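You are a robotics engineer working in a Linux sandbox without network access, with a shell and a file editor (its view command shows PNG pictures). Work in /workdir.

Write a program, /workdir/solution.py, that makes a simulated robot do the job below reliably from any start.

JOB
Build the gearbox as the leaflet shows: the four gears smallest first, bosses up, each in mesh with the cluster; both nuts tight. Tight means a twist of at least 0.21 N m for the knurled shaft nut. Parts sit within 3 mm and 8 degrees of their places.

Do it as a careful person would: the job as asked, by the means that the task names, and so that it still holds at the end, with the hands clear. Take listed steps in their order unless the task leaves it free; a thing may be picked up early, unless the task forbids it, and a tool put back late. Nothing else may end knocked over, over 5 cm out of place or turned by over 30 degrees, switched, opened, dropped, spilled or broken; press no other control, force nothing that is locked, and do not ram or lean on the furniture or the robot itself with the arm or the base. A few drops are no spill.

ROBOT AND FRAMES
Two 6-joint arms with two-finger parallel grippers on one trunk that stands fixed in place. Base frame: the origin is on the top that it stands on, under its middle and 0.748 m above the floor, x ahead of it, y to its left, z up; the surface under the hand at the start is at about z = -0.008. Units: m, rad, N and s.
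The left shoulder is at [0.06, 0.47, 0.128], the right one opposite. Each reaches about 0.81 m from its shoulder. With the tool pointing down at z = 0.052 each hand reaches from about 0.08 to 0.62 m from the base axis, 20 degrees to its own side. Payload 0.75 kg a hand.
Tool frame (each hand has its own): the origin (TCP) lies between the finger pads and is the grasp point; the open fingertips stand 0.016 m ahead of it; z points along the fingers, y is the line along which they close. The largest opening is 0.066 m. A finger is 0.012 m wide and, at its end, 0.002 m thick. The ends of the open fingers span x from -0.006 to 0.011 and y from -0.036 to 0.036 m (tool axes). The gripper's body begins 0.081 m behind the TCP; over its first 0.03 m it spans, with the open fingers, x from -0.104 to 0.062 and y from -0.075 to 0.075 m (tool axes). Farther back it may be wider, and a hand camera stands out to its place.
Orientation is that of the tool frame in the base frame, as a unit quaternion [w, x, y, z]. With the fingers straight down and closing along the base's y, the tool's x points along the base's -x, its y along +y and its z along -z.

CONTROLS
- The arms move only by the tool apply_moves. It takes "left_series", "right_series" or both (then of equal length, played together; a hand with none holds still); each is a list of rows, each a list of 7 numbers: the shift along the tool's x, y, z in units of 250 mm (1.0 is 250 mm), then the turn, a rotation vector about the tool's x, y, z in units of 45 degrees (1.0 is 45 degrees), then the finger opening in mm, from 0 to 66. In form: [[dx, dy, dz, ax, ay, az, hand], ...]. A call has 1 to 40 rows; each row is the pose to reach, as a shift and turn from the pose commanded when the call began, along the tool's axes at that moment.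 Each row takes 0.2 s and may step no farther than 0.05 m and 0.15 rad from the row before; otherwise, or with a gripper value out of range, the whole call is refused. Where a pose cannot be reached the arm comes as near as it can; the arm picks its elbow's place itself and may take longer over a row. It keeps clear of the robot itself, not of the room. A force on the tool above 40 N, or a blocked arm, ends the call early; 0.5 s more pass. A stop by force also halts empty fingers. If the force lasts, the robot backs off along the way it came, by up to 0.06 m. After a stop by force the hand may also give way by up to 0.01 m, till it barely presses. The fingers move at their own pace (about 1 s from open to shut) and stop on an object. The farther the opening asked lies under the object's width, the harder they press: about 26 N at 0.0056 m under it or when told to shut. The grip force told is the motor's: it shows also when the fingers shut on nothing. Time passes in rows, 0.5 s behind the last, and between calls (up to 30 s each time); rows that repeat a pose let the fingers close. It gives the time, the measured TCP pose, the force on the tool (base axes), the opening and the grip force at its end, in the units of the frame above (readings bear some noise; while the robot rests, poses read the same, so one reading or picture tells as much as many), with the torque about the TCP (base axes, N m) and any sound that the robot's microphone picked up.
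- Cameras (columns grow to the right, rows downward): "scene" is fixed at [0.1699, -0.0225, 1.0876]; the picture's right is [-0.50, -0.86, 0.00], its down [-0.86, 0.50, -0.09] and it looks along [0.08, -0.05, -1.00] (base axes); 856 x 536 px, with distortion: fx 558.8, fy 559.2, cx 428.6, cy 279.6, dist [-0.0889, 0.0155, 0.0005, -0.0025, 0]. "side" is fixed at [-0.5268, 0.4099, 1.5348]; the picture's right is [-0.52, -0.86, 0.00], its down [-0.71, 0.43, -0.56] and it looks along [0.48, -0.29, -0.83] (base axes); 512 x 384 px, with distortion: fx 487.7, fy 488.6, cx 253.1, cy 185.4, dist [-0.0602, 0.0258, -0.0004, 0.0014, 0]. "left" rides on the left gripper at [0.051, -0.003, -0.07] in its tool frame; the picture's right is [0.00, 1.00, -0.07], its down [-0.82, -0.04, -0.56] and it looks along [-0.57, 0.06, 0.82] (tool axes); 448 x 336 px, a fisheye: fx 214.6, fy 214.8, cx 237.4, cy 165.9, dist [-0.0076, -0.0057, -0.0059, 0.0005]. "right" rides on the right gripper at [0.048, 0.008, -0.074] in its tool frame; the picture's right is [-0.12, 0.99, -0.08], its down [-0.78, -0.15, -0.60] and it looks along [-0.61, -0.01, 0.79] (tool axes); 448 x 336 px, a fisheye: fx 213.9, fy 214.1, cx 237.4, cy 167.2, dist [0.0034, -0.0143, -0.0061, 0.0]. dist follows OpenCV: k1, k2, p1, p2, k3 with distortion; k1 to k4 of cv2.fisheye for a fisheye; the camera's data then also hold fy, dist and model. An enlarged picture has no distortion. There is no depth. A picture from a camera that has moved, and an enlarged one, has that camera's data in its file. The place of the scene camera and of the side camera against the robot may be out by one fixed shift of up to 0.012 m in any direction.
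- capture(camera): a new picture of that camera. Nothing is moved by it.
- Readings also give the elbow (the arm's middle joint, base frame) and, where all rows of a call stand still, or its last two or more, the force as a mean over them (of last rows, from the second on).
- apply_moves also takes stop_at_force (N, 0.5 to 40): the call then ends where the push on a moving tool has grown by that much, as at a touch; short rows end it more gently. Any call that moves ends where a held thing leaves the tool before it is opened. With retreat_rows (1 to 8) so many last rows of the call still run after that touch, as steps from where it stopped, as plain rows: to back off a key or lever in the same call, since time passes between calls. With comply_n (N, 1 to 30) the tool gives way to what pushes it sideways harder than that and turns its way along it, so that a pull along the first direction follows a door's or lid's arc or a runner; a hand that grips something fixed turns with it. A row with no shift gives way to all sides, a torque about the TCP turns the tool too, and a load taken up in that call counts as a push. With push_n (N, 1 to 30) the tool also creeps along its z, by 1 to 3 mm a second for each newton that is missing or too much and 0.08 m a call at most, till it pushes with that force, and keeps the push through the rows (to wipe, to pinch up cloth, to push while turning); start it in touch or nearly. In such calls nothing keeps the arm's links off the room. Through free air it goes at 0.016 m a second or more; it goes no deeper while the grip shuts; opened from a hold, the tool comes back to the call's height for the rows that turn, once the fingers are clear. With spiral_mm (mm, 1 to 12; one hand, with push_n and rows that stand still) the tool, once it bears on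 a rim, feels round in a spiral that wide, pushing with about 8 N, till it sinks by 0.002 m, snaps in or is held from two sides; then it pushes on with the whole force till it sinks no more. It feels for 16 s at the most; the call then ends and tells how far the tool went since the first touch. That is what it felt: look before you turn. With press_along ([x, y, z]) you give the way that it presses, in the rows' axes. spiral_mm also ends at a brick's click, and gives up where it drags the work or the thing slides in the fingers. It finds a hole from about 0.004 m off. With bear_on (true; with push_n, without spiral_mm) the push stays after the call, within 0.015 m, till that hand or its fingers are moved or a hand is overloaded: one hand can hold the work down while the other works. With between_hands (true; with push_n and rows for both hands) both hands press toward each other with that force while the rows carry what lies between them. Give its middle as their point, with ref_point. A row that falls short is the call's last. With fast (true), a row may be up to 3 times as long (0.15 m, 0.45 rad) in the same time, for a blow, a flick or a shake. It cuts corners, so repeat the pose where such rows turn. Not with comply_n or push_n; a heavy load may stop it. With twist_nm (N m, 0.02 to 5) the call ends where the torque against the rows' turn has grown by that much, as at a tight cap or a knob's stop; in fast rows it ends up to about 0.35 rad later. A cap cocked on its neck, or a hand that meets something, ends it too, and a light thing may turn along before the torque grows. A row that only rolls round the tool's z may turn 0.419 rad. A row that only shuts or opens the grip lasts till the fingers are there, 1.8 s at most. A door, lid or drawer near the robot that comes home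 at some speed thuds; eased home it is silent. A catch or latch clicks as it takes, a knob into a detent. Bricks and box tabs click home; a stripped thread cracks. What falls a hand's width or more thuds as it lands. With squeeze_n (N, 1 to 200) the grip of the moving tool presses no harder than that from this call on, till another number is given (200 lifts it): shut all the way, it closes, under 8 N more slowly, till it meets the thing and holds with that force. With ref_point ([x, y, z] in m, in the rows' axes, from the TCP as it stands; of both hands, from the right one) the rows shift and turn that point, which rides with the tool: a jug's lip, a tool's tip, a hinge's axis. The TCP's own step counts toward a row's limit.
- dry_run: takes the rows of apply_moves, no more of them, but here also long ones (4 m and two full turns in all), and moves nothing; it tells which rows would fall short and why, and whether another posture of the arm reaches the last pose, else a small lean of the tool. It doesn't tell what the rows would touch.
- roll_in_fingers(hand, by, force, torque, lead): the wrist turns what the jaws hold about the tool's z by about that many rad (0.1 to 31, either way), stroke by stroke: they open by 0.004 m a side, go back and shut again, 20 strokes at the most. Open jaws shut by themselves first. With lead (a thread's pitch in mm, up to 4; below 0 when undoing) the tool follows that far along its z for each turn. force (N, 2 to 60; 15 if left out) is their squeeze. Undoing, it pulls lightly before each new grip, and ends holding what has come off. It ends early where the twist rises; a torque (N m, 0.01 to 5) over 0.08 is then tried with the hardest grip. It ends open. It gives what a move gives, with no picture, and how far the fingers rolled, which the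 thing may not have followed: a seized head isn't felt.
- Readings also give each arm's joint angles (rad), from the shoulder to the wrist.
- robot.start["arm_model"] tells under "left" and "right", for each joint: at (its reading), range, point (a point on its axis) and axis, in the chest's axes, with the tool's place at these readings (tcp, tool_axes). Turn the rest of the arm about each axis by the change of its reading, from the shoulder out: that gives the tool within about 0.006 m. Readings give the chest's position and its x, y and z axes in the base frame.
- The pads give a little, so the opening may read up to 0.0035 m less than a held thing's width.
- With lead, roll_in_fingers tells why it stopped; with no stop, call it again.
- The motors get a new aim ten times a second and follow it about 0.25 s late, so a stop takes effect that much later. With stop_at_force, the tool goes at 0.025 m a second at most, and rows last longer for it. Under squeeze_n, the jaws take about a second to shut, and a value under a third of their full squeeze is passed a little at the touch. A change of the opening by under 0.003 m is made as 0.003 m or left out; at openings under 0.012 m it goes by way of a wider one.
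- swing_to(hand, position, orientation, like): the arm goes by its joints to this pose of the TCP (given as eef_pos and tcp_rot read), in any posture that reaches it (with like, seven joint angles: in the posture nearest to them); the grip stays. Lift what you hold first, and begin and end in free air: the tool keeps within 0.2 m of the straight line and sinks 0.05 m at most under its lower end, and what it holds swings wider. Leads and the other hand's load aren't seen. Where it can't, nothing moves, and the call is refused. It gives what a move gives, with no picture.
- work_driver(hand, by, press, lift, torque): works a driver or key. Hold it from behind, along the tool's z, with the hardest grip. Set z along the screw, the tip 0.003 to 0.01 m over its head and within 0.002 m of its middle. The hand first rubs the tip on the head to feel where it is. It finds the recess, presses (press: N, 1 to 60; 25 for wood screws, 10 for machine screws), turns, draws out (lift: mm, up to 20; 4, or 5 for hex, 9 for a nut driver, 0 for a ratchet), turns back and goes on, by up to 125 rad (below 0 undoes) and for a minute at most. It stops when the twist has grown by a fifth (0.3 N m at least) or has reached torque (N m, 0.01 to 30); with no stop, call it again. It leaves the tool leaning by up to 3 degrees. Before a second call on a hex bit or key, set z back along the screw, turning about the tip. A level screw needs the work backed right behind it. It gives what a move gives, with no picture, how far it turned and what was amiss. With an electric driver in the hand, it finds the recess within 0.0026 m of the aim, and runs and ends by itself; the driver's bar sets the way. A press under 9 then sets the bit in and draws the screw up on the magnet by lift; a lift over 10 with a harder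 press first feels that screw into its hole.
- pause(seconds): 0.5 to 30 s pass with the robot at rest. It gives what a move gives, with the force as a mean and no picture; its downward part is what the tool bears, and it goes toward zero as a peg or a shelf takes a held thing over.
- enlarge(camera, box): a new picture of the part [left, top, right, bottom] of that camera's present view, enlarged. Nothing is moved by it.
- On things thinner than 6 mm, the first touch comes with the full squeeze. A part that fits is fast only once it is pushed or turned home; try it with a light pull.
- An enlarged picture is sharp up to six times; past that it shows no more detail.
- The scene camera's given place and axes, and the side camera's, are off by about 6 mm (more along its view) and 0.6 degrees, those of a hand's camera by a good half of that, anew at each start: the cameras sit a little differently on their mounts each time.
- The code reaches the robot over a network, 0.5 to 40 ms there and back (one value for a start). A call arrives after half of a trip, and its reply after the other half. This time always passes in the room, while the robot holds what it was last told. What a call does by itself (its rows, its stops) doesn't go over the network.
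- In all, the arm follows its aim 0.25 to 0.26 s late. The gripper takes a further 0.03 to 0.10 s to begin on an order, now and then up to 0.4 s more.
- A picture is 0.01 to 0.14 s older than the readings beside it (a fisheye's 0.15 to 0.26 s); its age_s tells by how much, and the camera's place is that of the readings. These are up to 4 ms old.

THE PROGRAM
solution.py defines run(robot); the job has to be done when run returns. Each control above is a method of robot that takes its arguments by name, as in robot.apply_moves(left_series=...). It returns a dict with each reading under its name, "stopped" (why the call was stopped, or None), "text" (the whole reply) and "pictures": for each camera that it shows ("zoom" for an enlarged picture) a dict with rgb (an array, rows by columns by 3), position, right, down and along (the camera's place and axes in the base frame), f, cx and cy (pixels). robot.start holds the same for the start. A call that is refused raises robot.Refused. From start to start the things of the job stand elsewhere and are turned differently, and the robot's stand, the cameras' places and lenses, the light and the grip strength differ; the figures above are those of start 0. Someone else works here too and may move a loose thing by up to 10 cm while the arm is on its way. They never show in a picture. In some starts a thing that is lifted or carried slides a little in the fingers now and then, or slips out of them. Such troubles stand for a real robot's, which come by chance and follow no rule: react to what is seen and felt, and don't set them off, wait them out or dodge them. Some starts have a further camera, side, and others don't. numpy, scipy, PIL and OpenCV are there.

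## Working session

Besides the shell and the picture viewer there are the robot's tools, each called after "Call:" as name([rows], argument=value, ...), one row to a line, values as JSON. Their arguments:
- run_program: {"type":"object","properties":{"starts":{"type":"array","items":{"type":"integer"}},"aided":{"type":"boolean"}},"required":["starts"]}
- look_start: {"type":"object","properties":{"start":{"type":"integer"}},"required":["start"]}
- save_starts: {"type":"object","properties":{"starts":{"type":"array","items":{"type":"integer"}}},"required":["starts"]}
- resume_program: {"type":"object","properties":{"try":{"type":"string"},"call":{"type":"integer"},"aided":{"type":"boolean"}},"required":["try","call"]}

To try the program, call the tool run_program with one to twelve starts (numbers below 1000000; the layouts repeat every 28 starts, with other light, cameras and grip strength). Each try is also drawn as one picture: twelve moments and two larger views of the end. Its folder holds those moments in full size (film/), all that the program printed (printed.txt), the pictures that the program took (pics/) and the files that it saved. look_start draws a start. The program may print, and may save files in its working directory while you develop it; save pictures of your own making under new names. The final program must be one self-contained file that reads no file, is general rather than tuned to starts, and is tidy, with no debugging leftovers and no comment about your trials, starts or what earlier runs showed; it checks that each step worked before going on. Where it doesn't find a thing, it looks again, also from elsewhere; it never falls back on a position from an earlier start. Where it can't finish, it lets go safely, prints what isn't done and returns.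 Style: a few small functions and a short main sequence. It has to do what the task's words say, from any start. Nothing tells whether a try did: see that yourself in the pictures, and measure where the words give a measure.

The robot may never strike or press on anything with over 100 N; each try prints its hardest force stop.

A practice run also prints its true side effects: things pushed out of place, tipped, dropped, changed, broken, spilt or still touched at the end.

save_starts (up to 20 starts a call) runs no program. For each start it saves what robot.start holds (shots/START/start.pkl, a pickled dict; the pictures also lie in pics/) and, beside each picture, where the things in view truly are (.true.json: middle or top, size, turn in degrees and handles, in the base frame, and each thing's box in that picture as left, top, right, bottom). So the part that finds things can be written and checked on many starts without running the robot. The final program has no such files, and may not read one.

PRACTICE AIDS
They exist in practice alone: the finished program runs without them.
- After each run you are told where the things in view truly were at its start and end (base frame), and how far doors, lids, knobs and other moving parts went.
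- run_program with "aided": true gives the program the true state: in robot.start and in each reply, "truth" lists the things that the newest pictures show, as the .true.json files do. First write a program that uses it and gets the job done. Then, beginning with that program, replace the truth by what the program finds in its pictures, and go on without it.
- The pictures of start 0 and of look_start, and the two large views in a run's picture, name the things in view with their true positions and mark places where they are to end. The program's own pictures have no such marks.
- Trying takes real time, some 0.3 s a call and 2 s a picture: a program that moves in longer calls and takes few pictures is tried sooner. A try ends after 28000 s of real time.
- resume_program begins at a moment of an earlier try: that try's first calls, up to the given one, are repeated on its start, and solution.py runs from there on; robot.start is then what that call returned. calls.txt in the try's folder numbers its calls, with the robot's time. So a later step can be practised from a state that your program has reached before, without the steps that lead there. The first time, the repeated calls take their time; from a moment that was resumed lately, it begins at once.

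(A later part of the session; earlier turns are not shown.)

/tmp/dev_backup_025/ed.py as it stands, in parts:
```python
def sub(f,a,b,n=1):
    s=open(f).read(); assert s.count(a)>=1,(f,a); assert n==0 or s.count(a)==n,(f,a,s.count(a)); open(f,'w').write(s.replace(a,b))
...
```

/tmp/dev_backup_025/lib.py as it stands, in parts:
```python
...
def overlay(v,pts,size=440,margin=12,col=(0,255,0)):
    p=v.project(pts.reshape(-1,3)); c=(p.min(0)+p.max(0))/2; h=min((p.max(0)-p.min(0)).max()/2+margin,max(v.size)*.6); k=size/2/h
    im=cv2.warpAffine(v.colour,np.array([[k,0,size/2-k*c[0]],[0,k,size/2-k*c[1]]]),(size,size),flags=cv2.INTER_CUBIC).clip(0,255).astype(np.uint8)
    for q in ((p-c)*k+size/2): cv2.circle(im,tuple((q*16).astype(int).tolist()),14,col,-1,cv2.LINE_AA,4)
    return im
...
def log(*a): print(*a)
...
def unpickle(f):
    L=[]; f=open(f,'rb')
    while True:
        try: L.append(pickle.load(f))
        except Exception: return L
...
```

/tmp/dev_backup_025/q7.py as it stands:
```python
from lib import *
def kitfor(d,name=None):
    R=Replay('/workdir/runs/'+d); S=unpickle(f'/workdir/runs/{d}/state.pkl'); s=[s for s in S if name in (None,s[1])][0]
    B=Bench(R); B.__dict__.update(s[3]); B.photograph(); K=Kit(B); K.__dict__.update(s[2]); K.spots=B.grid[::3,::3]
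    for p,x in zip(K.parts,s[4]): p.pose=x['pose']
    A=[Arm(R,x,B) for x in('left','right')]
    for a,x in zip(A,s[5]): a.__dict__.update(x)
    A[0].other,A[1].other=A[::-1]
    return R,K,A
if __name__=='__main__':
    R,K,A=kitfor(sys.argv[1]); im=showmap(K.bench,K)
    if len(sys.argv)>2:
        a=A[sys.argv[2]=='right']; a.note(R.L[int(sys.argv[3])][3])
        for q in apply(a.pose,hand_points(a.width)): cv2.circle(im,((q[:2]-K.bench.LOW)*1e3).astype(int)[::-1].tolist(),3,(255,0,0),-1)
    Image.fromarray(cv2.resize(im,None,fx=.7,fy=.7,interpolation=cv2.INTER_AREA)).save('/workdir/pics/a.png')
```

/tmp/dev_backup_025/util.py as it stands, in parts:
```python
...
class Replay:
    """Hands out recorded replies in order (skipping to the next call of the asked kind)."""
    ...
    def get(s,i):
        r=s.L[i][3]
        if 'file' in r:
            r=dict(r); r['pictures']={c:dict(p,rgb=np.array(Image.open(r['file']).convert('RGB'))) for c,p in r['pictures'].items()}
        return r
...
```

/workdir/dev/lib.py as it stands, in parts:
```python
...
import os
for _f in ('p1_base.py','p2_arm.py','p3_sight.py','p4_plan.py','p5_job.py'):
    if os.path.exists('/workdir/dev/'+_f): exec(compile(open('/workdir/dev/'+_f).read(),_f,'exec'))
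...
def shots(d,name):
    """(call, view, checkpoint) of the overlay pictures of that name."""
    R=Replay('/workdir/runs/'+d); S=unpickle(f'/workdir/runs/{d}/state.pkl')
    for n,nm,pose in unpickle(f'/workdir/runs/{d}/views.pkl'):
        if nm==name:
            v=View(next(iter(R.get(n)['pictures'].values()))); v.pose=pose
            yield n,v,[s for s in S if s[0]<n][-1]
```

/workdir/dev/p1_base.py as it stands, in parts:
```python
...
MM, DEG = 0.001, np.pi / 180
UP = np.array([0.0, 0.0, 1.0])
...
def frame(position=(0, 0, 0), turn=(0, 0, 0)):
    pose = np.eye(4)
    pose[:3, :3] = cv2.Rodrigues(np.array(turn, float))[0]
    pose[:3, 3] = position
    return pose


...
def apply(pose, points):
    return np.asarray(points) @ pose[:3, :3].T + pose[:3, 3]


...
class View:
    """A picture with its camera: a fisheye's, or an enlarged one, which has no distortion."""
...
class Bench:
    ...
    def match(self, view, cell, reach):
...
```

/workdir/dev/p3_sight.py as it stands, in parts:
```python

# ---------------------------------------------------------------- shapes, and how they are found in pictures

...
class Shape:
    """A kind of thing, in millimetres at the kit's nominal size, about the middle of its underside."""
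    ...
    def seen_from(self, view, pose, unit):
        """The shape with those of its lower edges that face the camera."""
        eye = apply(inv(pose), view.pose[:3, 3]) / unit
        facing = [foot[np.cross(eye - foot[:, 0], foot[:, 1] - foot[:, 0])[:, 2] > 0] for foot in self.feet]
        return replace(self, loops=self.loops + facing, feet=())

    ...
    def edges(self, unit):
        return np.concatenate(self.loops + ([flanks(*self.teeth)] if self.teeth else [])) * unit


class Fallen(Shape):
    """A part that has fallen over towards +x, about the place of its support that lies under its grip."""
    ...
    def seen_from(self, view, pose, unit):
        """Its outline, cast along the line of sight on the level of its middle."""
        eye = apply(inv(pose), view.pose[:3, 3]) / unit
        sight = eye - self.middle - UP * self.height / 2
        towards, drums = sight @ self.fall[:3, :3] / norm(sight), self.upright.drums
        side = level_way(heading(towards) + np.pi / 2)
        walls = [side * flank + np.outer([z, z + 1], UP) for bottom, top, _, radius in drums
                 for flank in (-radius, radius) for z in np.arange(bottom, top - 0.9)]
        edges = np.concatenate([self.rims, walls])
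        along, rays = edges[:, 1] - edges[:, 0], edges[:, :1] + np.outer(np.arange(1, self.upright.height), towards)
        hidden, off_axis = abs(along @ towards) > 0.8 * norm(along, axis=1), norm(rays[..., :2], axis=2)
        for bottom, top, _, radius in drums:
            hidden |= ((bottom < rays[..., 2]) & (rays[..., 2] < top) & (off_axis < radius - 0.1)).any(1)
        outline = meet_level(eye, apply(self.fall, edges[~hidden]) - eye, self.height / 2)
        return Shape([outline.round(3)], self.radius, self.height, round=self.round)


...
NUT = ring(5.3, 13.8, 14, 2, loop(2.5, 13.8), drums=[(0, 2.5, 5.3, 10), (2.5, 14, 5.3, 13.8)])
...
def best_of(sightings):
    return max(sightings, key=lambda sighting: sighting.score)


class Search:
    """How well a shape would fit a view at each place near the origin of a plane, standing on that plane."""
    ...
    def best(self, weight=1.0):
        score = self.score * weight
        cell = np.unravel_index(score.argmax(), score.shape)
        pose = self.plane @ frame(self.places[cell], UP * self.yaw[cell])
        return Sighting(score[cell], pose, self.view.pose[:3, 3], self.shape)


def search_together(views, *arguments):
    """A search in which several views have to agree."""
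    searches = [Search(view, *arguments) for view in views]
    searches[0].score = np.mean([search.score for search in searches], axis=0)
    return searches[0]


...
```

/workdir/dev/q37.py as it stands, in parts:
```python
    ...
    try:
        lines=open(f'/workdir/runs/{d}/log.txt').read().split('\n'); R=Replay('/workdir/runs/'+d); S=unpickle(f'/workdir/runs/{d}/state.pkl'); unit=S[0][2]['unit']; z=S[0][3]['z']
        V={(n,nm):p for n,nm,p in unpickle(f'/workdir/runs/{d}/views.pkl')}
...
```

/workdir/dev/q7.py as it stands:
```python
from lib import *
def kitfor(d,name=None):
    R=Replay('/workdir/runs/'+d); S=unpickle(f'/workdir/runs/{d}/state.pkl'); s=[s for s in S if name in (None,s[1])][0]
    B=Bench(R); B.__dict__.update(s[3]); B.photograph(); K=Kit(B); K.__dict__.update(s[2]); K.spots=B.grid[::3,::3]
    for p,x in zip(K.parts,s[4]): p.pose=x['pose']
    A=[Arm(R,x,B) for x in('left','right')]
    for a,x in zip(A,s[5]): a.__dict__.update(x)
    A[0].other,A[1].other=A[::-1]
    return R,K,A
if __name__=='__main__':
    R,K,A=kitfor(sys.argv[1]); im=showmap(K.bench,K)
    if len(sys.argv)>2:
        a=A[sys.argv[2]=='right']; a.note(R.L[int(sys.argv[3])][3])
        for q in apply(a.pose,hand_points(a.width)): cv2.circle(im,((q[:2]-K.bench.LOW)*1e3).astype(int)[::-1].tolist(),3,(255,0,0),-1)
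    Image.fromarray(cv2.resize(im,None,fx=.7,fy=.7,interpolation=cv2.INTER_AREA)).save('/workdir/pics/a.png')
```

Call:
run_program(starts=[113,95,131,104,86,87,90,93])

```text
start 113: the program ran to its end; ended at 1176 s after 904 calls; force stops 8, the hardest at 40 N; side effects: none; picture: runs/044_start113/film.png
truly, at the start (base frame, m): bronze washer middle [0.305, 0.197, 0.03], turned -96.0 degrees; spacer collar middle [0.263, -0.352, 0.002], turned 30.0 degrees; black shim middle [0.3, 0.151, 0.03], turned -96.0 degrees; stepped gear cluster middle [0.135, 0.008, 0.035], turned -16.0 degrees; smallest gear middle [0.577, 0.076, 0.003], turned 163.0 degrees; small gear middle [0.155, -0.346, 0.003], turned -112.0 degrees; large gear middle [0.381, -0.332, 0.003], turned -70.0 degrees; largest gear middle [0.39, -0.487, 0.003], turned 57.0 degrees; bearing bridge middle [0.375, 0.053, 0.001], turned -28.0 degrees; knurled shaft nut middle [0.113, -0.112, 0.002], turned 95.0 degrees; knurled shaft nut middle [0.175, 0.129, 0.002], turned -103.0 degrees; knurled tower cap middle [0.387, 0.286, 0.01], turned -95.0 degrees; throttle slide middle [0.443, 0.314, 0.032], turned -71.0 degrees; leaflet middle [0.569, -0.196, 0.126], turned -96.0 degrees; orange air filter middle [0.282, 0.364, 0.018], turned -136.0 degrees; red choke plunger middle [0.447, 0.362, 0.029], turned -96.0 degrees
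truly, at the end (base frame, m): bronze washer middle [0.289, -0.118, 0.017], turned -82.0 degrees; spacer collar middle [0.284, -0.174, 0.022], turned 51.0 degrees; black shim middle [0.286, -0.172, 0.099], turned -112.0 degrees; stepped gear cluster middle [0.289, -0.118, 0.058], turned -37.0 degrees; smallest gear middle [0.283, -0.174, 0.037], turned 102.0 degrees; small gear middle [0.283, -0.174, 0.054], turned -115.0 degrees; large gear middle [0.283, -0.173, 0.07], turned -101.0 degrees; largest gear middle [0.283, -0.173, 0.087], turned 118.0 degrees; bearing bridge middle [0.285, -0.145, 0.106], turned -96.0 degrees; knurled shaft nut middle [0.289, -0.118, 0.118], turned -170.0 degrees; knurled shaft nut middle [0.283, -0.174, 0.118], turned -126.0 degrees; red fibre gasket middle [0.389, 0.894, 0.022], turned -96.0 degrees
The gearbox is built.

start 95: the program ran to its end; ended at 1105 s after 1086 calls; force stops 0; side effects: none; picture: runs/044_start95/film.png
truly, at the start (base frame, m): bronze washer middle [0.226, 0.327, 0.03], turned -97.0 degrees; spacer collar middle [0.239, -0.361, 0.001], turned -67.0 degrees; black shim middle [0.22, 0.28, 0.03], turned -97.0 degrees; stepped gear cluster middle [0.069, 0.233, 0.035], turned -173.0 degrees; smallest gear middle [0.344, 0.176, 0.003], turned -10.0 degrees; small gear middle [0.09, -0.232, 0.003], turned -81.0 degrees; large gear middle [0.333, -0.32, 0.003], turned -121.0 degrees; largest gear middle [0.218, -0.246, 0.003], turned -102.0 degrees; bearing bridge middle [0.321, -0.041, 0.0], turned 36.0 degrees; knurled shaft nut middle [0.091, 0.013, 0.001], turned -4.0 degrees; knurled shaft nut middle [0.183, 0.252, 0.001], turned 126.0 degrees; throttle slide middle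 [0.366, 0.437, 0.034], turned -72.0 degrees; red choke plunger middle [0.371, 0.487, 0.03], turned -97.0 degrees; knurled tower cap middle [0.306, 0.438, 0.01], turned -58.0 degrees; silver pilot jet middle [0.377, 0.537, 0.026], turned -97.0 degrees; brass main jet middle [0.383, 0.588, 0.024], turned -97.0 degrees
truly, at the end (base frame, m): bronze washer middle [0.203, 0.013, 0.016], turned -86.0 degrees; spacer collar middle [0.196, -0.044, 0.022], turned -34.0 degrees; black shim middle [0.197, -0.044, 0.098], turned -77.0 degrees; stepped gear cluster middle [0.204, 0.013, 0.059], turned -156.0 degrees; smallest gear middle [0.197, -0.044, 0.037], turned 96.0 degrees; small gear middle [0.197, -0.044, 0.054], turned -87.0 degrees; large gear middle [0.197, -0.044, 0.071], turned -77.0 degrees; largest gear middle [0.197, -0.044, 0.088], turned -86.0 degrees; bearing bridge middle [0.201, -0.016, 0.105], turned 83.0 degrees; knurled shaft nut middle [0.197, -0.044, 0.117], turned 82.0 degrees; knurled shaft nut middle [0.203, 0.013, 0.118], turned 3.0 degrees; orange air filter middle [0.217, 0.577, 0.018], turned -53.0 degrees; brass main jet middle [0.383, 0.588, 0.024], turned -97.0 degrees; slide spring middle [0.335, 0.561, 0.007], turned -102.0 degrees; white plug middle [0.378, -0.745, 0.0], turned -97.0 degrees; silver pilot jet middle [0.377, 0.537, 0.026], turned -97.0 degrees
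The gearbox is built.

start 131: the program ran to its end; ended at 1727 s after 1785 calls; force stops 0; side effects: carb leaflet was pushed out of place; picture: runs/044_start131/film.png
truly, at the start (base frame, m): bronze washer middle [0.268, 0.175, 0.026], turned -97.0 degrees; spacer collar middle [0.174, -0.353, -0.003], turned 77.0 degrees; black shim middle [0.262, 0.129, 0.026], turned -97.0 degrees; stepped gear cluster middle [0.271, 0.005, 0.031], turned -129.0 degrees; smallest gear middle [0.301, -0.363, -0.001], turned -80.0 degrees; small gear middle [0.456, 0.184, -0.001], turned 91.0 degrees; large gear middle [0.079, -0.315, -0.001], turned -4.0 degrees; largest gear middle [0.153, -0.612, -0.001], turned 80.0 degrees; bearing bridge middle [0.356, 0.087, -0.004], turned -119.0 degrees; knurled shaft nut middle [0.181, -0.478, -0.003], turned -84.0 degrees; knurled shaft nut middle [0.13, -0.191, -0.003], turned -13.0 degrees; leaflet middle [0.505, -0.25, 0.128], turned -94.0 degrees; knurled tower cap middle [0.291, 0.272, 0.005], turned -132.0 degrees; throttle slide middle [0.409, 0.29, 0.028], turned -72.0 degrees; red choke plunger middle [0.413, 0.337, 0.024], turned -97.0 degrees; orange air filter middle [0.329, 0.38, 0.013], turned -105.0 degrees
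truly, at the end (base frame, m): bronze washer middle [0.245, -0.139, 0.013], turned -105.0 degrees; spacer collar middle [0.238, -0.196, 0.018], turned -137.0 degrees; black shim middle [0.238, -0.196, 0.093], turned -115.0 degrees; stepped gear cluster middle [0.245, -0.139, 0.054], turned -158.0 degrees; smallest gear middle [0.238, -0.196, 0.033], turned -40.0 degrees; small gear middle [0.238, -0.195, 0.05], turned 73.0 degrees; large gear middle [0.238, -0.195, 0.067], turned -4.0 degrees; largest gear middle [0.238, -0.196, 0.083], turned -144.0 degrees; bearing bridge middle [0.241, -0.168, 0.1], turned -97.0 degrees; knurled shaft nut middle [0.181, -0.478, -0.003], turned -84.0 degrees; knurled shaft nut middle [0.238, -0.196, 0.112], turned 43.0 degrees; red fibre gasket middle [0.367, 0.87, 0.018], turned -97.0 degrees; float chamber lid middle [0.411, 0.774, -0.002], turned -97.0 degrees
Stopped: the second nut could not be put in its place: it is not between the fingers. Not done: second nut.

start 104: the program ran to its end; ended at 1206 s after 1009 calls; force stops 0; side effects: none; picture: runs/044_start104/film.png
truly, at the start (base frame, m): bronze washer middle [0.278, 0.248, 0.03], turned -92.0 degrees; spacer collar middle [0.139, -0.11, 0.0], turned 44.0 degrees; black shim middle [0.277, 0.2, 0.03], turned -92.0 degrees; stepped gear cluster middle [0.326, 0.088, 0.035], turned -136.0 degrees; smallest gear middle [0.451, -0.471, 0.002], turned 104.0 degrees; small gear middle [0.157, 0.275, 0.002], turned -43.0 degrees; large gear middle [0.123, -0.254, 0.002], turned 53.0 degrees; largest gear middle [0.291, -0.343, 0.002], turned 87.0 degrees; bearing bridge middle [0.361, 0.214, -0.001], turned 67.0 degrees; knurled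 shaft nut middle [0.444, -0.307, 0.0], turned 179.0 degrees; knurled shaft nut middle [0.067, -0.067, 0.0], turned -8.0 degrees; leaflet middle [0.599, -0.13, 0.13], turned -90.0 degrees; knurled tower cap middle [0.274, 0.363, 0.009], turned -105.0 degrees; throttle slide middle [0.408, 0.372, 0.032], turned -67.0 degrees
truly, at the end (base frame, m): bronze washer middle [0.285, -0.067, 0.016], turned -78.0 degrees; spacer collar middle [0.283, -0.126, 0.021], turned 22.0 degrees; black shim middle [0.284, -0.125, 0.098], turned -104.0 degrees; stepped gear cluster middle [0.285, -0.068, 0.059], turned -149.0 degrees; smallest gear middle [0.284, -0.126, 0.037], turned 179.0 degrees; small gear middle [0.284, -0.125, 0.054], turned -74.0 degrees; large gear middle [0.284, -0.126, 0.071], turned 40.0 degrees; largest gear middle [0.284, -0.126, 0.088], turned 122.0 degrees; bearing bridge middle [0.285, -0.096, 0.106], turned -92.0 degrees; knurled shaft nut middle [0.285, -0.068, 0.118], turned 139.0 degrees; knurled shaft nut middle [0.284, -0.126, 0.118], turned -17.0 degrees; orange air filter middle [0.25, 0.502, 0.017], turned -110.0 degrees; slide spring middle [0.366, 0.559, 0.006], turned -98.0 degrees
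The gearbox is built.

start 86: the program ran to its end; ended at 1368 s after 762 calls; force stops 0; side effects: none; picture: runs/044_start86/film.png
truly, at the start (base frame, m): bronze washer middle [0.244, 0.324, 0.026], turned -86.0 degrees; spacer collar middle [0.409, 0.049, -0.003], turned 116.0 degrees; black shim middle [0.247, 0.279, 0.026], turned -87.0 degrees; stepped gear cluster middle [0.107, 0.175, 0.031], turned -6.0 degrees; smallest gear middle [0.108, -0.188, -0.001], turned -81.0 degrees; small gear middle [0.465, 0.273, -0.001], turned 39.0 degrees; large gear middle [0.397, -0.202, -0.001], turned -45.0 degrees; largest gear middle [0.402, -0.309, -0.001], turned 119.0 degrees; bearing bridge middle [0.417, -0.08, -0.004], turned -78.0 degrees; knurled shaft nut middle [0.454, -0.412, -0.003], turned -143.0 degrees; knurled shaft nut middle [0.304, -0.293, -0.003], turned 90.0 degrees; leaflet middle [0.599, -0.045, 0.124], turned -93.0 degrees; throttle slide middle [0.363, 0.459, 0.03], turned -62.0 degrees; knurled tower cap middle [0.248, 0.46, 0.006], turned -110.0 degrees; red choke plunger middle [0.359, 0.509, 0.026], turned -87.0 degrees
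truly, at the end (base frame, m): bronze washer middle [0.277, 0.012, 0.013], turned -66.0 degrees; spacer collar middle [0.281, -0.044, 0.018], turned 124.0 degrees; black shim middle [0.281, -0.044, 0.092], turned -76.0 degrees; stepped gear cluster middle [0.278, 0.012, 0.054], turned 13.0 degrees; smallest gear middle [0.281, -0.044, 0.033], turned -99.0 degrees; small gear middle [0.281, -0.044, 0.049], turned -27.0 degrees; large gear middle [0.281, -0.044, 0.066], turned -8.0 degrees; largest gear middle [0.281, -0.044, 0.083], turned 169.0 degrees; bearing bridge middle [0.279, -0.017, 0.099], turned -87.0 degrees; knurled shaft nut middle [0.277, 0.012, 0.112], turned 127.0 degrees; knurled shaft nut middle [0.28, -0.044, 0.111], turned -25.0 degrees; slide spring middle [0.237, 0.637, 0.003], turned -122.0 degrees; orange air filter middle [0.268, 0.563, 0.015], turned -80.0 degrees; brass main jet middle [0.353, 0.61, 0.021], turned -87.0 degrees; float chamber lid middle [0.279, 0.941, -0.002], turned -87.0 degrees; silver pilot jet middle [0.356, 0.56, 0.023], turned -87.0 degrees
The gearbox is built.

start 87: the program ran to its end; ended at 992 s after 669 calls; force stops 0; side effects: none; picture: runs/044_start87/film.png
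truly, at the start (base frame, m): bronze washer middle [0.293, 0.279, 0.032], turned -100.0 degrees; spacer collar middle [0.439, 0.192, 0.004], turned -116.0 degrees; black shim middle [0.289, 0.233, 0.032], turned -97.0 degrees; stepped gear cluster middle [0.263, 0.093, 0.038], turned 114.0 degrees; smallest gear middle [0.2, -0.345, 0.006], turned -127.0 degrees; small gear middle [0.374, -0.427, 0.006], turned 112.0 degrees; large gear middle [0.05, -0.278, 0.006], turned -127.0 degrees; largest gear middle [0.165, 0.328, 0.006], turned 81.0 degrees; bearing bridge middle [0.149, 0.027, 0.003], turned -81.0 degrees; knurled shaft nut middle [0.275, -0.397, 0.004], turned -92.0 degrees; knurled shaft nut middle [0.38, -0.147, 0.004], turned 9.0 degrees; leaflet middle [0.555, -0.082, 0.133], turned -94.0 degrees; knurled tower cap middle [0.357, 0.37, 0.013], turned -48.0 degrees; throttle slide middle [0.434, 0.393, 0.036], turned -72.0 degrees; red choke plunger middle [0.438, 0.441, 0.032], turned -97.0 degrees
truly, at the end (base frame, m): bronze washer middle [0.274, -0.036, 0.019], turned -102.0 degrees; spacer collar middle [0.266, -0.092, 0.024], turned 156.0 degrees; black shim middle [0.267, -0.091, 0.099], turned -91.0 degrees; stepped gear cluster middle [0.274, -0.036, 0.061], turned 102.0 degrees; smallest gear middle [0.267, -0.091, 0.039], turned -132.0 degrees; small gear middle [0.267, -0.091, 0.056], turned 172.0 degrees; large gear middle [0.267, -0.091, 0.073], turned -154.0 degrees; largest gear middle [0.267, -0.092, 0.09], turned -74.0 degrees; bearing bridge middle [0.271, -0.064, 0.106], turned -97.0 degrees; knurled shaft nut middle [0.267, -0.092, 0.118], turned 26.0 degrees; knurled shaft nut middle [0.273, -0.036, 0.119], turned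 -134.0 degrees; orange air filter middle [0.289, 0.536, 0.02], turned -98.0 degrees; slide spring middle [0.373, 0.593, 0.01], turned -152.0 degrees
The gearbox is built.

start 90: the program ran to its end; ended at 1317 s after 1183 calls; force stops 2, the hardest at 59 N; side effects: none; picture: runs/044_start90/film.png
truly, at the start (base frame, m): bronze washer middle [0.213, 0.366, 0.027], turned -89.0 degrees; spacer collar middle [0.158, -0.356, -0.003], turned -152.0 degrees; black shim middle [0.214, 0.317, 0.027], turned -89.0 degrees; stepped gear cluster middle [0.332, 0.202, 0.033], turned -97.0 degrees; smallest gear middle [0.334, -0.331, -0.001], turned 157.0 degrees; small gear middle [0.281, 0.352, -0.001], turned 130.0 degrees; large gear middle [0.066, -0.127, -0.001], turned -120.0 degrees; largest gear middle [0.2, -0.267, -0.001], turned 112.0 degrees; bearing bridge middle [0.322, -0.14, -0.004], turned -103.0 degrees; knurled shaft nut middle [0.426, 0.299, -0.003], turned 114.0 degrees; knurled shaft nut middle [0.356, -0.021, -0.003], turned -24.0 degrees; leaflet middle [0.538, 0.027, 0.128], turned -93.0 degrees; white plug middle [0.51, -0.676, -0.003], turned -89.0 degrees; throttle slide middle [0.337, 0.49, 0.032], turned -64.0 degrees; knurled tower cap middle [0.233, 0.461, 0.007], turned -76.0 degrees
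truly, at the end (base frame, m): bronze washer middle [0.234, 0.052, 0.013], turned 89.0 degrees; black shim middle [0.235, -0.007, 0.097], turned -76.0 degrees; stepped gear cluster middle [0.234, 0.052, 0.057], turned -154.0 degrees; smallest gear middle [0.234, -0.008, 0.034], turned -155.0 degrees; small gear middle [0.235, -0.007, 0.052], turned -147.0 degrees; large gear middle [0.235, -0.007, 0.07], turned -131.0 degrees; largest gear middle [0.235, -0.007, 0.087], turned 126.0 degrees; bearing bridge middle [0.235, 0.023, 0.105], turned -89.0 degrees; knurled shaft nut middle [0.235, -0.007, 0.117], turned 170.0 degrees; knurled shaft nut middle [0.234, 0.052, 0.118], turned -156.0 degrees; slide spring middle [0.25, 0.665, 0.004], turned -57.0 degrees; orange air filter middle [0.184, 0.55, 0.015], turned -128.0 degrees; brass main jet middle [0.333, 0.649, 0.022], turned -89.0 degrees; silver pilot jet middle [0.334, 0.596, 0.024], turned -89.0 degrees; red choke plunger middle [0.335, 0.543, 0.028], turned -89.0 degrees; throttle slide middle [0.337, 0.49, 0.032], turned -64.0 degrees
The gearbox is built.

start 93: the program ran to its end; ended at 1052 s after 806 calls; force stops 0; side effects: none; picture: runs/044_start93/film.png
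truly, at the start (base frame, m): bronze washer middle [0.164, 0.338, 0.027], turned -90.0 degrees; spacer collar middle [0.25, -0.296, -0.002], turned -120.0 degrees; black shim middle [0.163, 0.291, 0.027], turned -90.0 degrees; stepped gear cluster middle [0.24, 0.176, 0.032], turned 124.0 degrees; smallest gear middle [0.164, -0.243, 0.0], turned 85.0 degrees; small gear middle [0.222, -0.42, 0.0], turned -41.0 degrees; large gear middle [0.267, -0.203, 0.0], turned -55.0 degrees; largest gear middle [0.337, 0.354, 0.0], turned 91.0 degrees; bearing bridge middle [0.076, 0.236, -0.003], turned -45.0 degrees; knurled shaft nut middle [0.299, 0.024, -0.002], turned -163.0 degrees; knurled shaft nut middle [0.324, 0.165, -0.002], turned 69.0 degrees; leaflet middle [0.466, -0.109, 0.116], turned -90.0 degrees; throttle slide middle [0.291, 0.463, 0.03], turned -65.0 degrees; knurled tower cap middle [0.225, 0.416, 0.007], turned -34.0 degrees; red choke plunger middle [0.29, 0.513, 0.026], turned -90.0 degrees; silver pilot jet middle [0.291, 0.564, 0.023], turned -90.0 degrees
truly, at the end (base frame, m): bronze washer middle [0.176, 0.023, 0.013], turned -116.0 degrees; spacer collar middle [0.175, -0.034, 0.018], turned -85.0 degrees; black shim middle [0.176, -0.034, 0.094], turned -82.0 degrees; stepped gear cluster middle [0.176, 0.023, 0.055], turned 106.0 degrees; smallest gear middle [0.176, -0.034, 0.034], turned 99.0 degrees; small gear middle [0.176, -0.034, 0.05], turned 48.0 degrees; large gear middle [0.176, -0.034, 0.067], turned -28.0 degrees; largest gear middle [0.176, -0.034, 0.084], turned 36.0 degrees; bearing bridge middle [0.176, -0.006, 0.101], turned -91.0 degrees; knurled shaft nut middle [0.176, 0.023, 0.114], turned 77.0 degrees; knurled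 shaft nut middle [0.176, -0.034, 0.113], turned 62.0 degrees; orange air filter middle [0.168, 0.618, 0.015], turned -56.0 degrees; slide spring middle [0.236, 0.629, 0.004], turned -111.0 degrees; brass main jet middle [0.291, 0.614, 0.021], turned -90.0 degrees; silver pilot jet middle [0.291, 0.564, 0.023], turned -90.0 degrees; float chamber lid middle [0.239, 0.949, -0.002], turned -90.0 degrees
The gearbox is built.
```

```bash
cd /workdir/dev; grep -E "spot |room" ../runs/044_start131/log.txt | cut -c1-100; awk '/===== first nut/{f=1} f' ../runs/044_start131/log.txt | grep -vE "descend|pinch|stroke|plate|\.\. apply" | cut -c1-160 | head -70
```

```text
[ 64] spot bridge 0.86 [355.   87.   -7.9]
[ 64] spot largest gear 0.66 [ 154.  -611.    -7.9]
[ 64] spot large gear 0.82 [  79.  -316.    -7.9]
[ 64] spot gear cluster 0.62 [271.    5.   -7.9]
[ 64] spot small gear 0.74 [454.  184.   -7.9]
[ 64] spot smallest gear 0.79 [ 302.  -362.    -7.9]
[ 64] spot black shim 0.89 [261.  128.   25.8]
[ 64] spot bronze washer 1.08 [267.  175.   25.8]
[ 64] spot spacer collar 0.84 [ 174.  -352.    -7.9]
[ 64] spot first nut 0.84 [ 131.  -192.    -7.9]
[ 64] spot second nut 0.54 [ 131.  -192.    -7.9]
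[ 64] room bronze washer 4 4 left [  0.  -84.9]
[274] room spacer collar 5 5 right [-10.  76.]
[274] room gear cluster 0 0 left [  0.  -65.6]
[274] room smallest gear 0 0 right [ 0.  24.1]
[274] room small gear 0 0 left [  0. -36.]
[478] room large gear 7 7 right [-10.  83.]
[642] room largest gear 31 31 right [10.  78.7]
[642] room black shim 3 3 left [  0.  -89.6]
[642] room bridge 2 2 left [  0.  240.7]
[642] room first nut 24 9 right [ 0.  75.7]
[642] room second nut 24 9 right [ 0.  75.7]
[1416] ===== first nut 1059.9
[1416] plan first nut 44 (44 0) right [  0.    0.  -29.3  56.9] None
[1419]   inspect 0.67 [ 0.7 -0.5] 
[1419]   rivals ['50:0.24', '43:0.24', '13.8:0.66', '51:0.03', '47:0.24', '39:0.24', '13.5:0.28']
[1419]   hub 0.012
[1424]   at grip [ 0.7 -1.2 -0.4]
[1429]   depth [-1.3 -3.4]
[1429]   held 0.60 w -2.5 [ 2.1  0.4 -0.4] 
[1429]   hub 0.013
[1439]   enter [-0.5 -0.2 -4.8] 0.63
[1447]   on shaft 0.74 
[1447]   seat 0.74 [ 0.2 -0.2  8.2]
[1497]   tight -0.04 w 23.7 [0.8 1. ] [-0.35, 0.12, 0.02] 27.4
[1504]   on shaft 0.73 
[1504]   seat 0.73 [0. 0. 0.]
[1504] ===== second nut 1222.8
[1504] plan second nut 40 (8 7) right [20.   0.  45.7 83.4] [  90. -212.]
[1507]   inspect 0.04 [ 13.6 -13.1] 
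[1507] SETBACK 'it is not where it was seen') [array([ 126.4, -197. ,   55.3])]
[1517]   newcomer 0.33 [ 306.  -203.    -7.9]
[1526]   fallen 0.33 105 [ 295.5 -219.2   -7.9] ['', '', '']
[1526]   newcomer 0.27 [525.  460.   -7.9]
[1536]   fallen 0.37 30 [511.4 442.8  -7.9] ['', '', '']
[1536]   newcomer 0.25 [441.  349.   -7.9]
[1545]   fallen 0.42 105 [431.9 362.3  -7.9] ['', '', '']
[1545] upright 57 left [ 30. 356. -65.]
[1548]   inspect 0.13 [ 5.3 -9.2] 
[1548] SETBACK 'it is not where it was seen') [array([428.6, 363.2,  64.3])]
[1558]   newcomer 0.62 [441.  349.   -7.9]
[1567]   fallen 0.43 105 [432.9 367.1  -7.9] ['', '', '']
[1567] upright 99 left [ 20. 356. -55.]
[1570]   inspect 0.14 [-9.3 15.9] 
[1570] SETBACK 'it is not where it was seen') [array([433. , 369.1,  60.6])]
[1580]   newcomer 0.64 [438.  349.   -7.9]
[1589]   fallen 0.42 105 [432.7 366.9  -7.9] ['', '', '']
[1589] upright 107 left [ 20. 356. -55.]
[1592]   inspect 0.13 [5.9 0.8] 
[1592] SETBACK 'it is not where it was seen') [array([432. , 367.7,  59.7])]
[1602]   newcomer 0.59 [522.  457.   -7.9]
[1611]   fallen 0.42 60 [503.6 474.5  -7.9] ['', '', '']
[1611] upright 80 left [10.  0. 30.]
[1614]   inspect 0.60 [ 1.3 -1.5] 
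[1625]   at grip [ 0.1 -0.8 -2.1]
[1626] SETBACK 'it is not between the fingers') [array([506.3, 473.7,  17. ])]
[1639]   newcomer 0.71 [549.  451.   -7.9]
[1648]   fallen 0.37 30 [538.3 433.   -7.9] ['', '', '']
[1648]   newcomer 0.56 [447.  445.   -7.9]
[1657]   fallen 0.41 90 [453.7 457.5  -7.9] ['', '', '']
[1657] upright 79 left [-20.  -8.  60.]
[1660]   inspect 0.56 [2.5 5.8] 
[1663]   at grip [ 0.5 -0.4  0.6]
[1664] SETBACK 'it is not between the fingers') [array([461.4, 462.3,  11.8])]
[1677]   newcomer 0.58 [447.  448.   -7.9]
[1686]   fallen 0.41 90 [454.4 460.4  -7.9] ['', '', '']
[1686] upright 65 left [-20.  -8.  60.]
[1689]   inspect 0.56 [1.8 3.8] 
[1692]   at grip [ 0.2 -0.4  0.4]
[1693] SETBACK 'it is not between the fingers') [array([461.8, 464.1,  11.9])]
[1706]   newcomer 0.62 [447.  445.   -7.9]
[1715]   fallen 0.40 90 [454.3 461.6  -7.9] ['', '', '']
[1715] upright 72 left [-20.  -8.  60.]
[1718]   inspect 0.56 [ 3.3 12.8] 
[1721]   at grip [ 0.4 -0.  -1.2]
[1722] SETBACK 'it is not between the fingers') [array([463. , 473.9,  14.7])]
[1735]   newcomer 0.59 [447.  448.   -7.9]
[1744]   fallen 0.41 90 [455.  464.6  -7.9] ['', '', '']
[1744] upright 81 left [-20.  -8.  60.]
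[1747]   inspect 0.56 [ 3.2 14.3] 
[1750]   at grip [ 0.5 -1.4 -1.4]
[1751] SETBACK 'it is not between the fingers') [array([463.8, 479.6,  14.6])]
```

View /workdir/runs/044_start131/film.png

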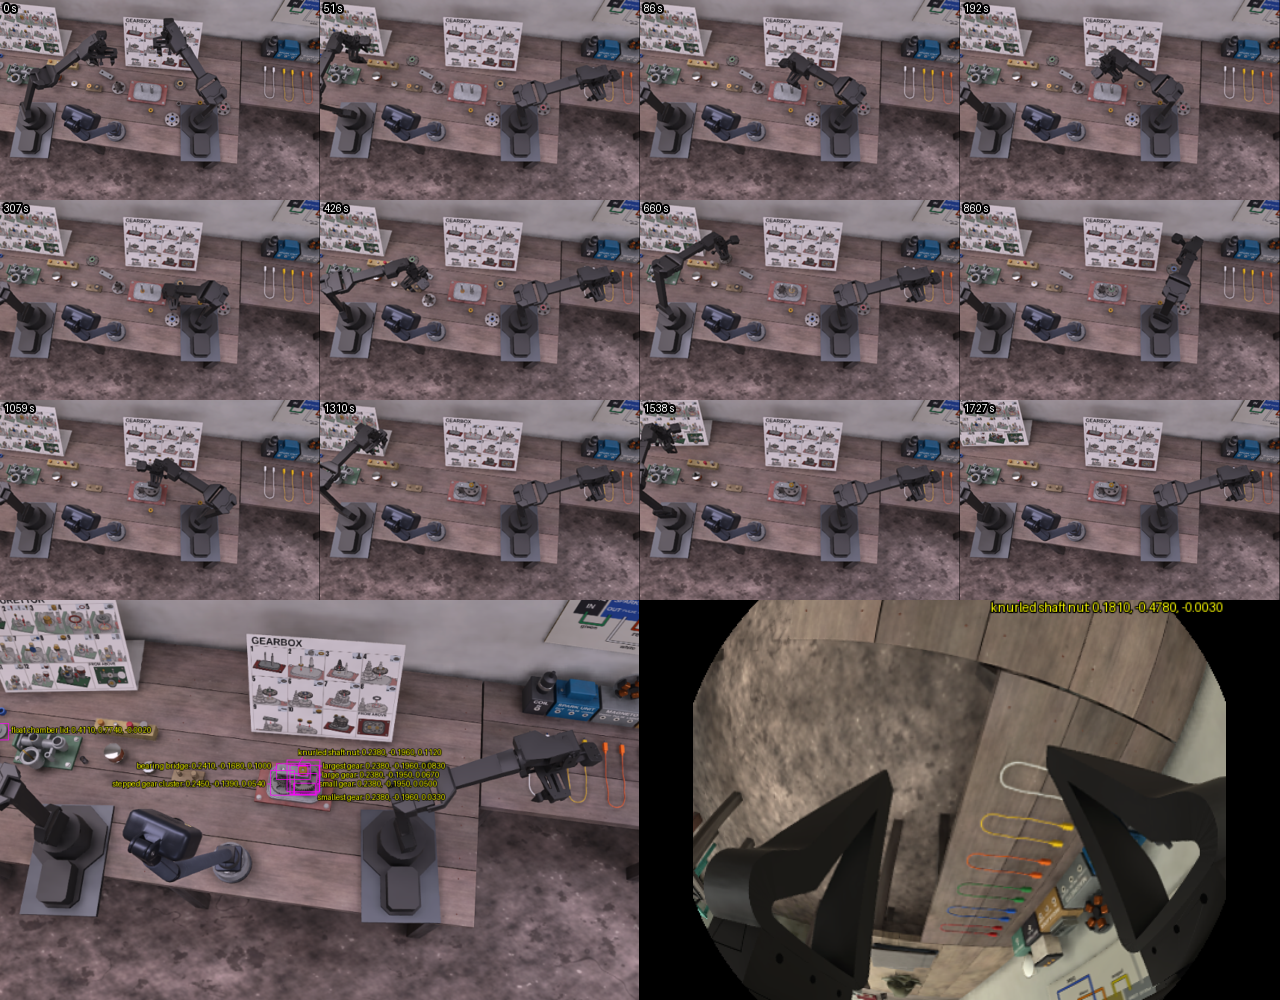

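```bash
cd /workdir/dev && cat q9.py; grep -h "newcomer\|  fallen" ../runs/0[234]*/log.txt | grep -A1 newcomer | grep -v "^--" | sed "s/\['', '', ''\]//" | paste - - | cut -c1-120 | head -50; python - <<'E'
import cv2,glob,numpy as np
fs=[f for n in ('1526_fallen1','1536_fallen1','1545_fallen1','1611_fallen1','1614_inspect','1657_fallen1','1660_inspect') for f in glob.glob('/workdir/runs/044_start131/ov/%s*'%n)]
cv2.imwrite('/tmp/a.png',np.hstack([cv2.resize(cv2.imread(f),(280,280)) for f in fs]))
E
```

```text
from q7 import *
def mapat(d,call):
    R,K,A=kitfor(d); R.i=call; K.bench.photograph(); return R,K,A
if __name__=='__main__':
    ims=[]
    for d,c in zip(sys.argv[1::2],sys.argv[2::2]):
        R,K,A=mapat(d,int(c)); ims.append(cv2.resize(showmap(K.bench),None,fx=.7,fy=.7,interpolation=cv2.INTER_AREA)[:500])
    Image.fromarray(np.vstack(ims)).save('/workdir/pics/a.png')
[ 35]   newcomer 0.32 [ 90.  157.    1.6]	[ 45]   fallen 0.23 0 [ 92.7 149.    1.6] 
[ 45]   newcomer 0.02 [117.   73.    1.6]	[ 45]   newcomer 0.02 [ 63.  241.    1.6]
[ 85]   newcomer 0.48 [ 285.  -299.     1.6]	[ 94]   fallen 0.45 90 [ 281.8 -296.2    1.6] 
[118]   newcomer 0.42 [ 300.  -401.     1.6]	[127]   fallen 0.73 0 [ 301.5 -400.4    1.6] 
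[167]   newcomer 0.58 [ 324.  -281.     1.6]	[176]   fallen 0.46 90 [ 320.  -277.9    1.6] 
[200]   newcomer 0.63 [ 285.  -335.     1.6]	[209]   fallen 0.71 0 [ 285.4 -334.1    1.6] 
[248]   newcomer 0.61 [321.  334.    1.6]	[257]   fallen 0.48 90 [318.4 330.6   1.6] 
[285]   newcomer 0.68 [171.  229.    1.6]	[294]   fallen 0.67 0 [172.2 228.    1.6] 
[ 37]   newcomer 0.43 [141.  229.   -3.9]	[ 46]   fallen 0.18 0 [139.2 233.6  -3.9] 
[ 46]   newcomer 0.02 [168.  313.   -3.9]	[ 46]   newcomer 0.02 [ 69.  280.   -3.9]
[105]   newcomer 0.65 [ 93.  169.   -3.9]	[115]   fallen 0.39 90 [ 92.9 163.4  -3.9] 
[141]   newcomer 0.53 [216.  223.   -3.9]	[150]   fallen 0.72 0 [216.6 225.1  -3.9] 
[189]   newcomer 0.58 [171.   82.   -3.9]	[198]   fallen 0.48 90 [173.4  83.5  -3.9] 
[222]   newcomer 0.47 [ 93.  166.   -3.9]	[232]   fallen 0.67 15 [ 93.6 160.4  -3.9] 
[272]   newcomer 0.53 [ 183.  -212.    -3.9]	[281]   fallen 0.72 0 [ 183.1 -213.6   -3.9] 
[314]   newcomer 0.66 [ 219.  -272.    -3.9]	[323]   fallen 0.70 0 [ 216.5 -272.6   -3.9] 
[372]   newcomer 0.35 [273.  -29.  -13.6]	[381]   fallen 0.28 75 [286.  -23.6  -3.9] 
[381]   newcomer 0.26 [243.  355.  -13.6]	[391]   fallen 0.36 75 [225.7 357.4 -13.6] 
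[391]   newcomer 0.14 [657.  136.  -13.6]	[523]   newcomer 0.37 [273.  -29.  -13.6]
[532]   fallen 0.29 75 [286.1 -22.9  -3.9] 	[532]   newcomer 0.26 [243.  355.  -13.6]
[542]   fallen 0.38 90 [227.  366.6 -13.6] 	[576]   newcomer 0.47 [243.  355.  -13.6]
[585]   fallen 0.39 90 [227.  366.6 -13.6] 	[620]   newcomer 0.49 [243.  355.  -13.6]
[629]   fallen 0.38 90 [227.  366.6 -13.6] 	[664]   newcomer 0.48 [243.  355.  -13.6]
[673]   fallen 0.38 90 [226.9 365.9 -13.6] 	[708]   newcomer 0.45 [243.  355.  -13.6]
[717]   fallen 0.37 75 [225.2 354.  -13.6] 	[717]   newcomer 0.22 [273.  -32.  -13.6]
[727]   fallen 0.28 75 [286.4 -20.3  -3.9] 	[727]   newcomer 0.13 [663.  133.  -13.6]
[350]   newcomer 0.38 [  93.  -158.    -2.4]	[359]   fallen 0.70 15 [  93.6 -153.8   -2.4] 
[378]   newcomer 0.19 [ 228.  -539.    -2.7]	[378]   newcomer 0.16 [ 222.  -512.    -2.7]
[378]   newcomer 0.12 [216.  217.   -2.7]	[508]   newcomer 0.18 [ 201.  -509.    -2.7]
[508]   newcomer 0.15 [ 228.  -512.    -2.7]	[508]   newcomer 0.15 [ 225.  -545.    -2.7]
[638]   newcomer 0.21 [ 228.  -539.    -2.7]	[647]   fallen 0.40 75 [ 239.4 -555.1   -2.7] 
[679]   newcomer 0.39 [ 225.  -542.    -2.7]	[688]   fallen 0.41 105 [ 237.7 -523.6   -2.7] 
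[721]   newcomer 0.46 [ 228.  -539.    -2.7]	[730]   fallen 0.43 105 [ 240.3 -554.3   -2.7] 
[773]   newcomer 0.42 [ 225.  -542.    -2.7]	[782]   fallen 0.40 105 [ 237.9 -525.7   -2.7] 
[626]   newcomer 0.37 [ 240.  -179.    -2.1]	[635]   fallen 0.60 0 [ 235.7 -172.4   18.6] 
[836]   newcomer 0.37 [ 225.  -182.    -3.1]	[845]   fallen 0.61 0 [ 218.7 -189.    18.4] 
[260]   newcomer 0.46 [  63.  -185.    -3.2]	[269]   fallen 0.73 0 [  57.3 -181.6   -3.2] 
[902]   newcomer 0.60 [ 147.  -221.     3.4]	[911]   fallen 0.68 0 [ 146.2 -222.9    3.4] 
[948]   newcomer 0.60 [  90.  -215.     3.4]	[957]   fallen 0.43 90 [  89.5 -212.8    3.4] 
[980]   newcomer 0.58 [  90.  -167.     3.4]	[989]   fallen 0.71 0 [  89.3 -166.3    3.4] 
[1114]   newcomer 0.64 [ 216.  -485.     3.4]	[1123]   fallen 0.74 0 [ 213.4 -480.1    3.4] 
[511]   newcomer 0.47 [ 354.  -245.     2.3]	[520]   fallen 0.73 0 [ 354.6 -241.9    2.3] 
[153]   newcomer 0.64 [ 111.  -218.     3.4]	[162]   fallen 0.68 0 [ 110.6 -215.1    3.4] 
[197]   newcomer 0.65 [  90.  -170.     3.4]	[206]   fallen 0.42 90 [  89.5 -168.5    3.4] 
[229]   newcomer 0.59 [ 111.  -140.     3.4]	[238]   fallen 0.75 0 [ 109.1 -140.9    3.4] 
[1517]   newcomer 0.33 [ 306.  -203.    -7.9]	[1526]   fallen 0.33 105 [ 295.5 -219.2   -7.9] 
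[1526]   newcomer 0.27 [525.  460.   -7.9]	[1536]   fallen 0.37 30 [511.4 442.8  -7.9] 
[1536]   newcomer 0.25 [441.  349.   -7.9]	[1545]   fallen 0.42 105 [431.9 362.3  -7.9] 
[1558]   newcomer 0.62 [441.  349.   -7.9]	[1567]   fallen 0.43 105 [432.9 367.1  -7.9] 
[1580]   newcomer 0.64 [438.  349.   -7.9]	[1589]   fallen 0.42 105 [432.7 366.9  -7.9] 
```

View /tmp/a.png

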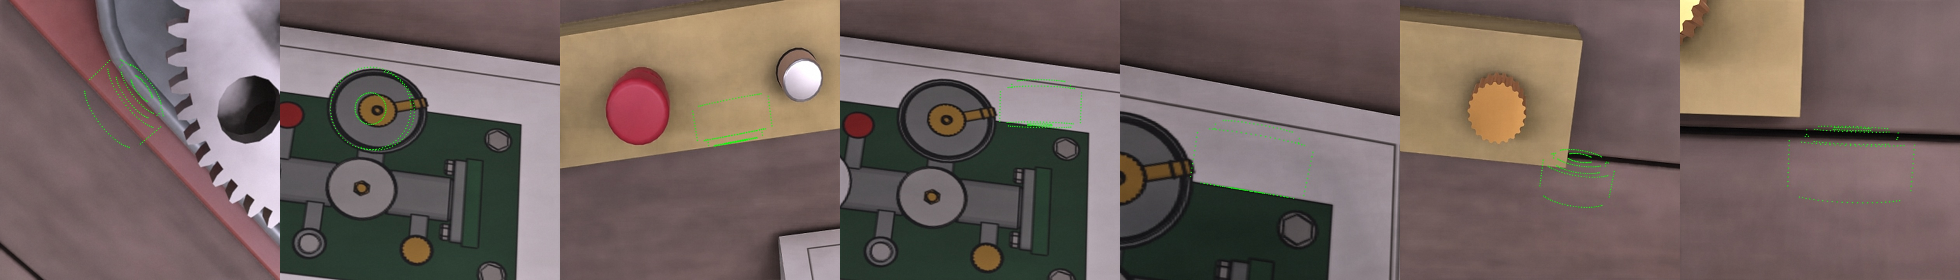

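```bash
cd /workdir/dev && nproc && python - <<'E'
from ed import *
sub('p3_sight.py','''        return Shape([outline.round(3)], self.radius''','''        _, distinct = np.unique((outline.mean(1) / 1.5).round() @ [1, 1j, 0], return_index=True)
        return Shape([outline[distinct].round(3)], self.radius''')
E
cat > q42.py <<'E'
# fallen searches again, offline
from lib import *
import glob,re
from multiprocessing import Pool
cv2.setNumThreads(1)
def cases():
    for d in sorted(glob.glob('/workdir/runs/0[34]*_start*')):
        d=os.path.basename(d); place=None
        if not os.path.exists(f'/workdir/runs/{d}/log.txt'): continue
        for l in open(f'/workdir/runs/{d}/log.txt'):
            m=re.match(r'\[ *(\d+)\] +newcomer (\S+) \[(.*?)\]',l)
            if m: place=np.array(m[3].split(),float)*MM
            m=re.match(r'\[ *(\d+)\] +fallen (\S+) (\S+) \[(.*?)\]',l)
            if m and (.25<float(m[2])<.68): yield d,int(m[1]),place,float(m[2]),float(m[3]),np.array(m[4].split(),float)*MM
def unit_of(d):
    for e in sorted(glob.glob('/workdir/runs/*_'+d.split('_')[1]+'/state.pkl'),reverse=True):
        S=unpickle(e)
        if S: return S[0][2]['unit']
def views_of(d,n):
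    R=Replay('/workdir/runs/'+d); P=[p for k,nm,p in unpickle(f'/workdir/runs/{d}/views.pkl') if k==n and nm.startswith('fallen')]
    ks=[k for k in range(n,n-20,-1) if R.L[k][1]=='enlarge'][:3][::-1]; V=[]
    for k,p in zip(ks,P): v=View(next(iter(R.get(k)['pictures'].values()))); v.pose=p; V.append(v)
    return V
def one(c):
    d,n,place,sc,sl,pos=c; unit=unit_of(d); views=views_of(d,n)
    shapes=[Fallen(NUT,s) for s in np.arange(0,140,15)*DEG]
    planes=[frame([*place[:2],pos[2]],UP*y*DEG) for y in range(0,360,8)]
    B=[best_of(search_together(views,s,unit,p@frame(-s.middle*MM),18*MM,.7*MM).best() for p in planes) for s in shapes]
    b=best_of(B[3:]); each=[Search(v,b.shape,unit,b.pose,.8*MM,.7*MM).best().score for v in views]
    im=overlay(views[1],apply(b.pose,b.shape.seen_from(views[1],b.pose,unit).edges(unit)).mean(1),160,30)
    return f'{d} {n} was {sc} {sl:.0f} now up {best_of(B[:3]).score:.2f} fallen {b.score:.2f} {b.shape.slant/DEG:.0f} {np.array(each)}',im,(c,b)
if __name__=='__main__':
    with Pool(4) as p: R=p.map(one,list(cases()),1)
    for i,r in enumerate(R): print(i,r[0]); cv2.putText(r[1],str(i),(2,16),0,.6,(255,0,0),2)
    ims=[r[1] for r in R]
    while len(ims)%11: ims.append(ims[0]*0)
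    cv2.imwrite('/tmp/a.png',np.vstack([np.hstack(ims[i:i+11]) for i in range(0,len(ims),11)])[...,::-1])
E
time OMP_NUM_THREADS=1 python q42.py | grep -v "^pics"
```

```text
2multiprocessing.pool.RemoteTraceback: 
"""
Traceback (most recent call last):
  File "/workdir/dev/q42.py", line 25, in one
    d,n,place,sc,sl,pos=c; unit=unit_of(d); views=views_of(d,n)
                                                  ~~~~~~~~^^^^^
  File "/workdir/dev/q42.py", line 20, in views_of
    R=Replay('/workdir/runs/'+d); P=[p for k,nm,p in unpickle(f'/workdir/runs/{d}/views.pkl') if k==n and nm.startswith('fallen')]
  File "/workdir/dev/util.py", line 50, in __init__
    p['rgb']=np.array(Image.open(f'{d}/pics/000_{c}.png').convert('RGB'))
                      ~~~~~~~~~~^^^^^^^^^^^^^^^^^^^^^^^^^
FileNotFoundError: [Errno 2] No such file or directory: '/workdir/runs/031_start44/pics/000_zoom.png'
"""

The above exception was the direct cause of the following exception:

Traceback (most recent call last):
  File "/workdir/dev/q42.py", line 33, in <module>
    with Pool(4) as p: R=p.map(one,list(cases()),1)
                         ~~~~~^^^^^^^^^^^^^^^^^^^^^
FileNotFoundError: [Errno 2] No such file or directory: '/workdir/runs/031_start44/pics/000_zoom.png'

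real	1m38.314s
user	3m11.281s
sys	0m1.067s
```

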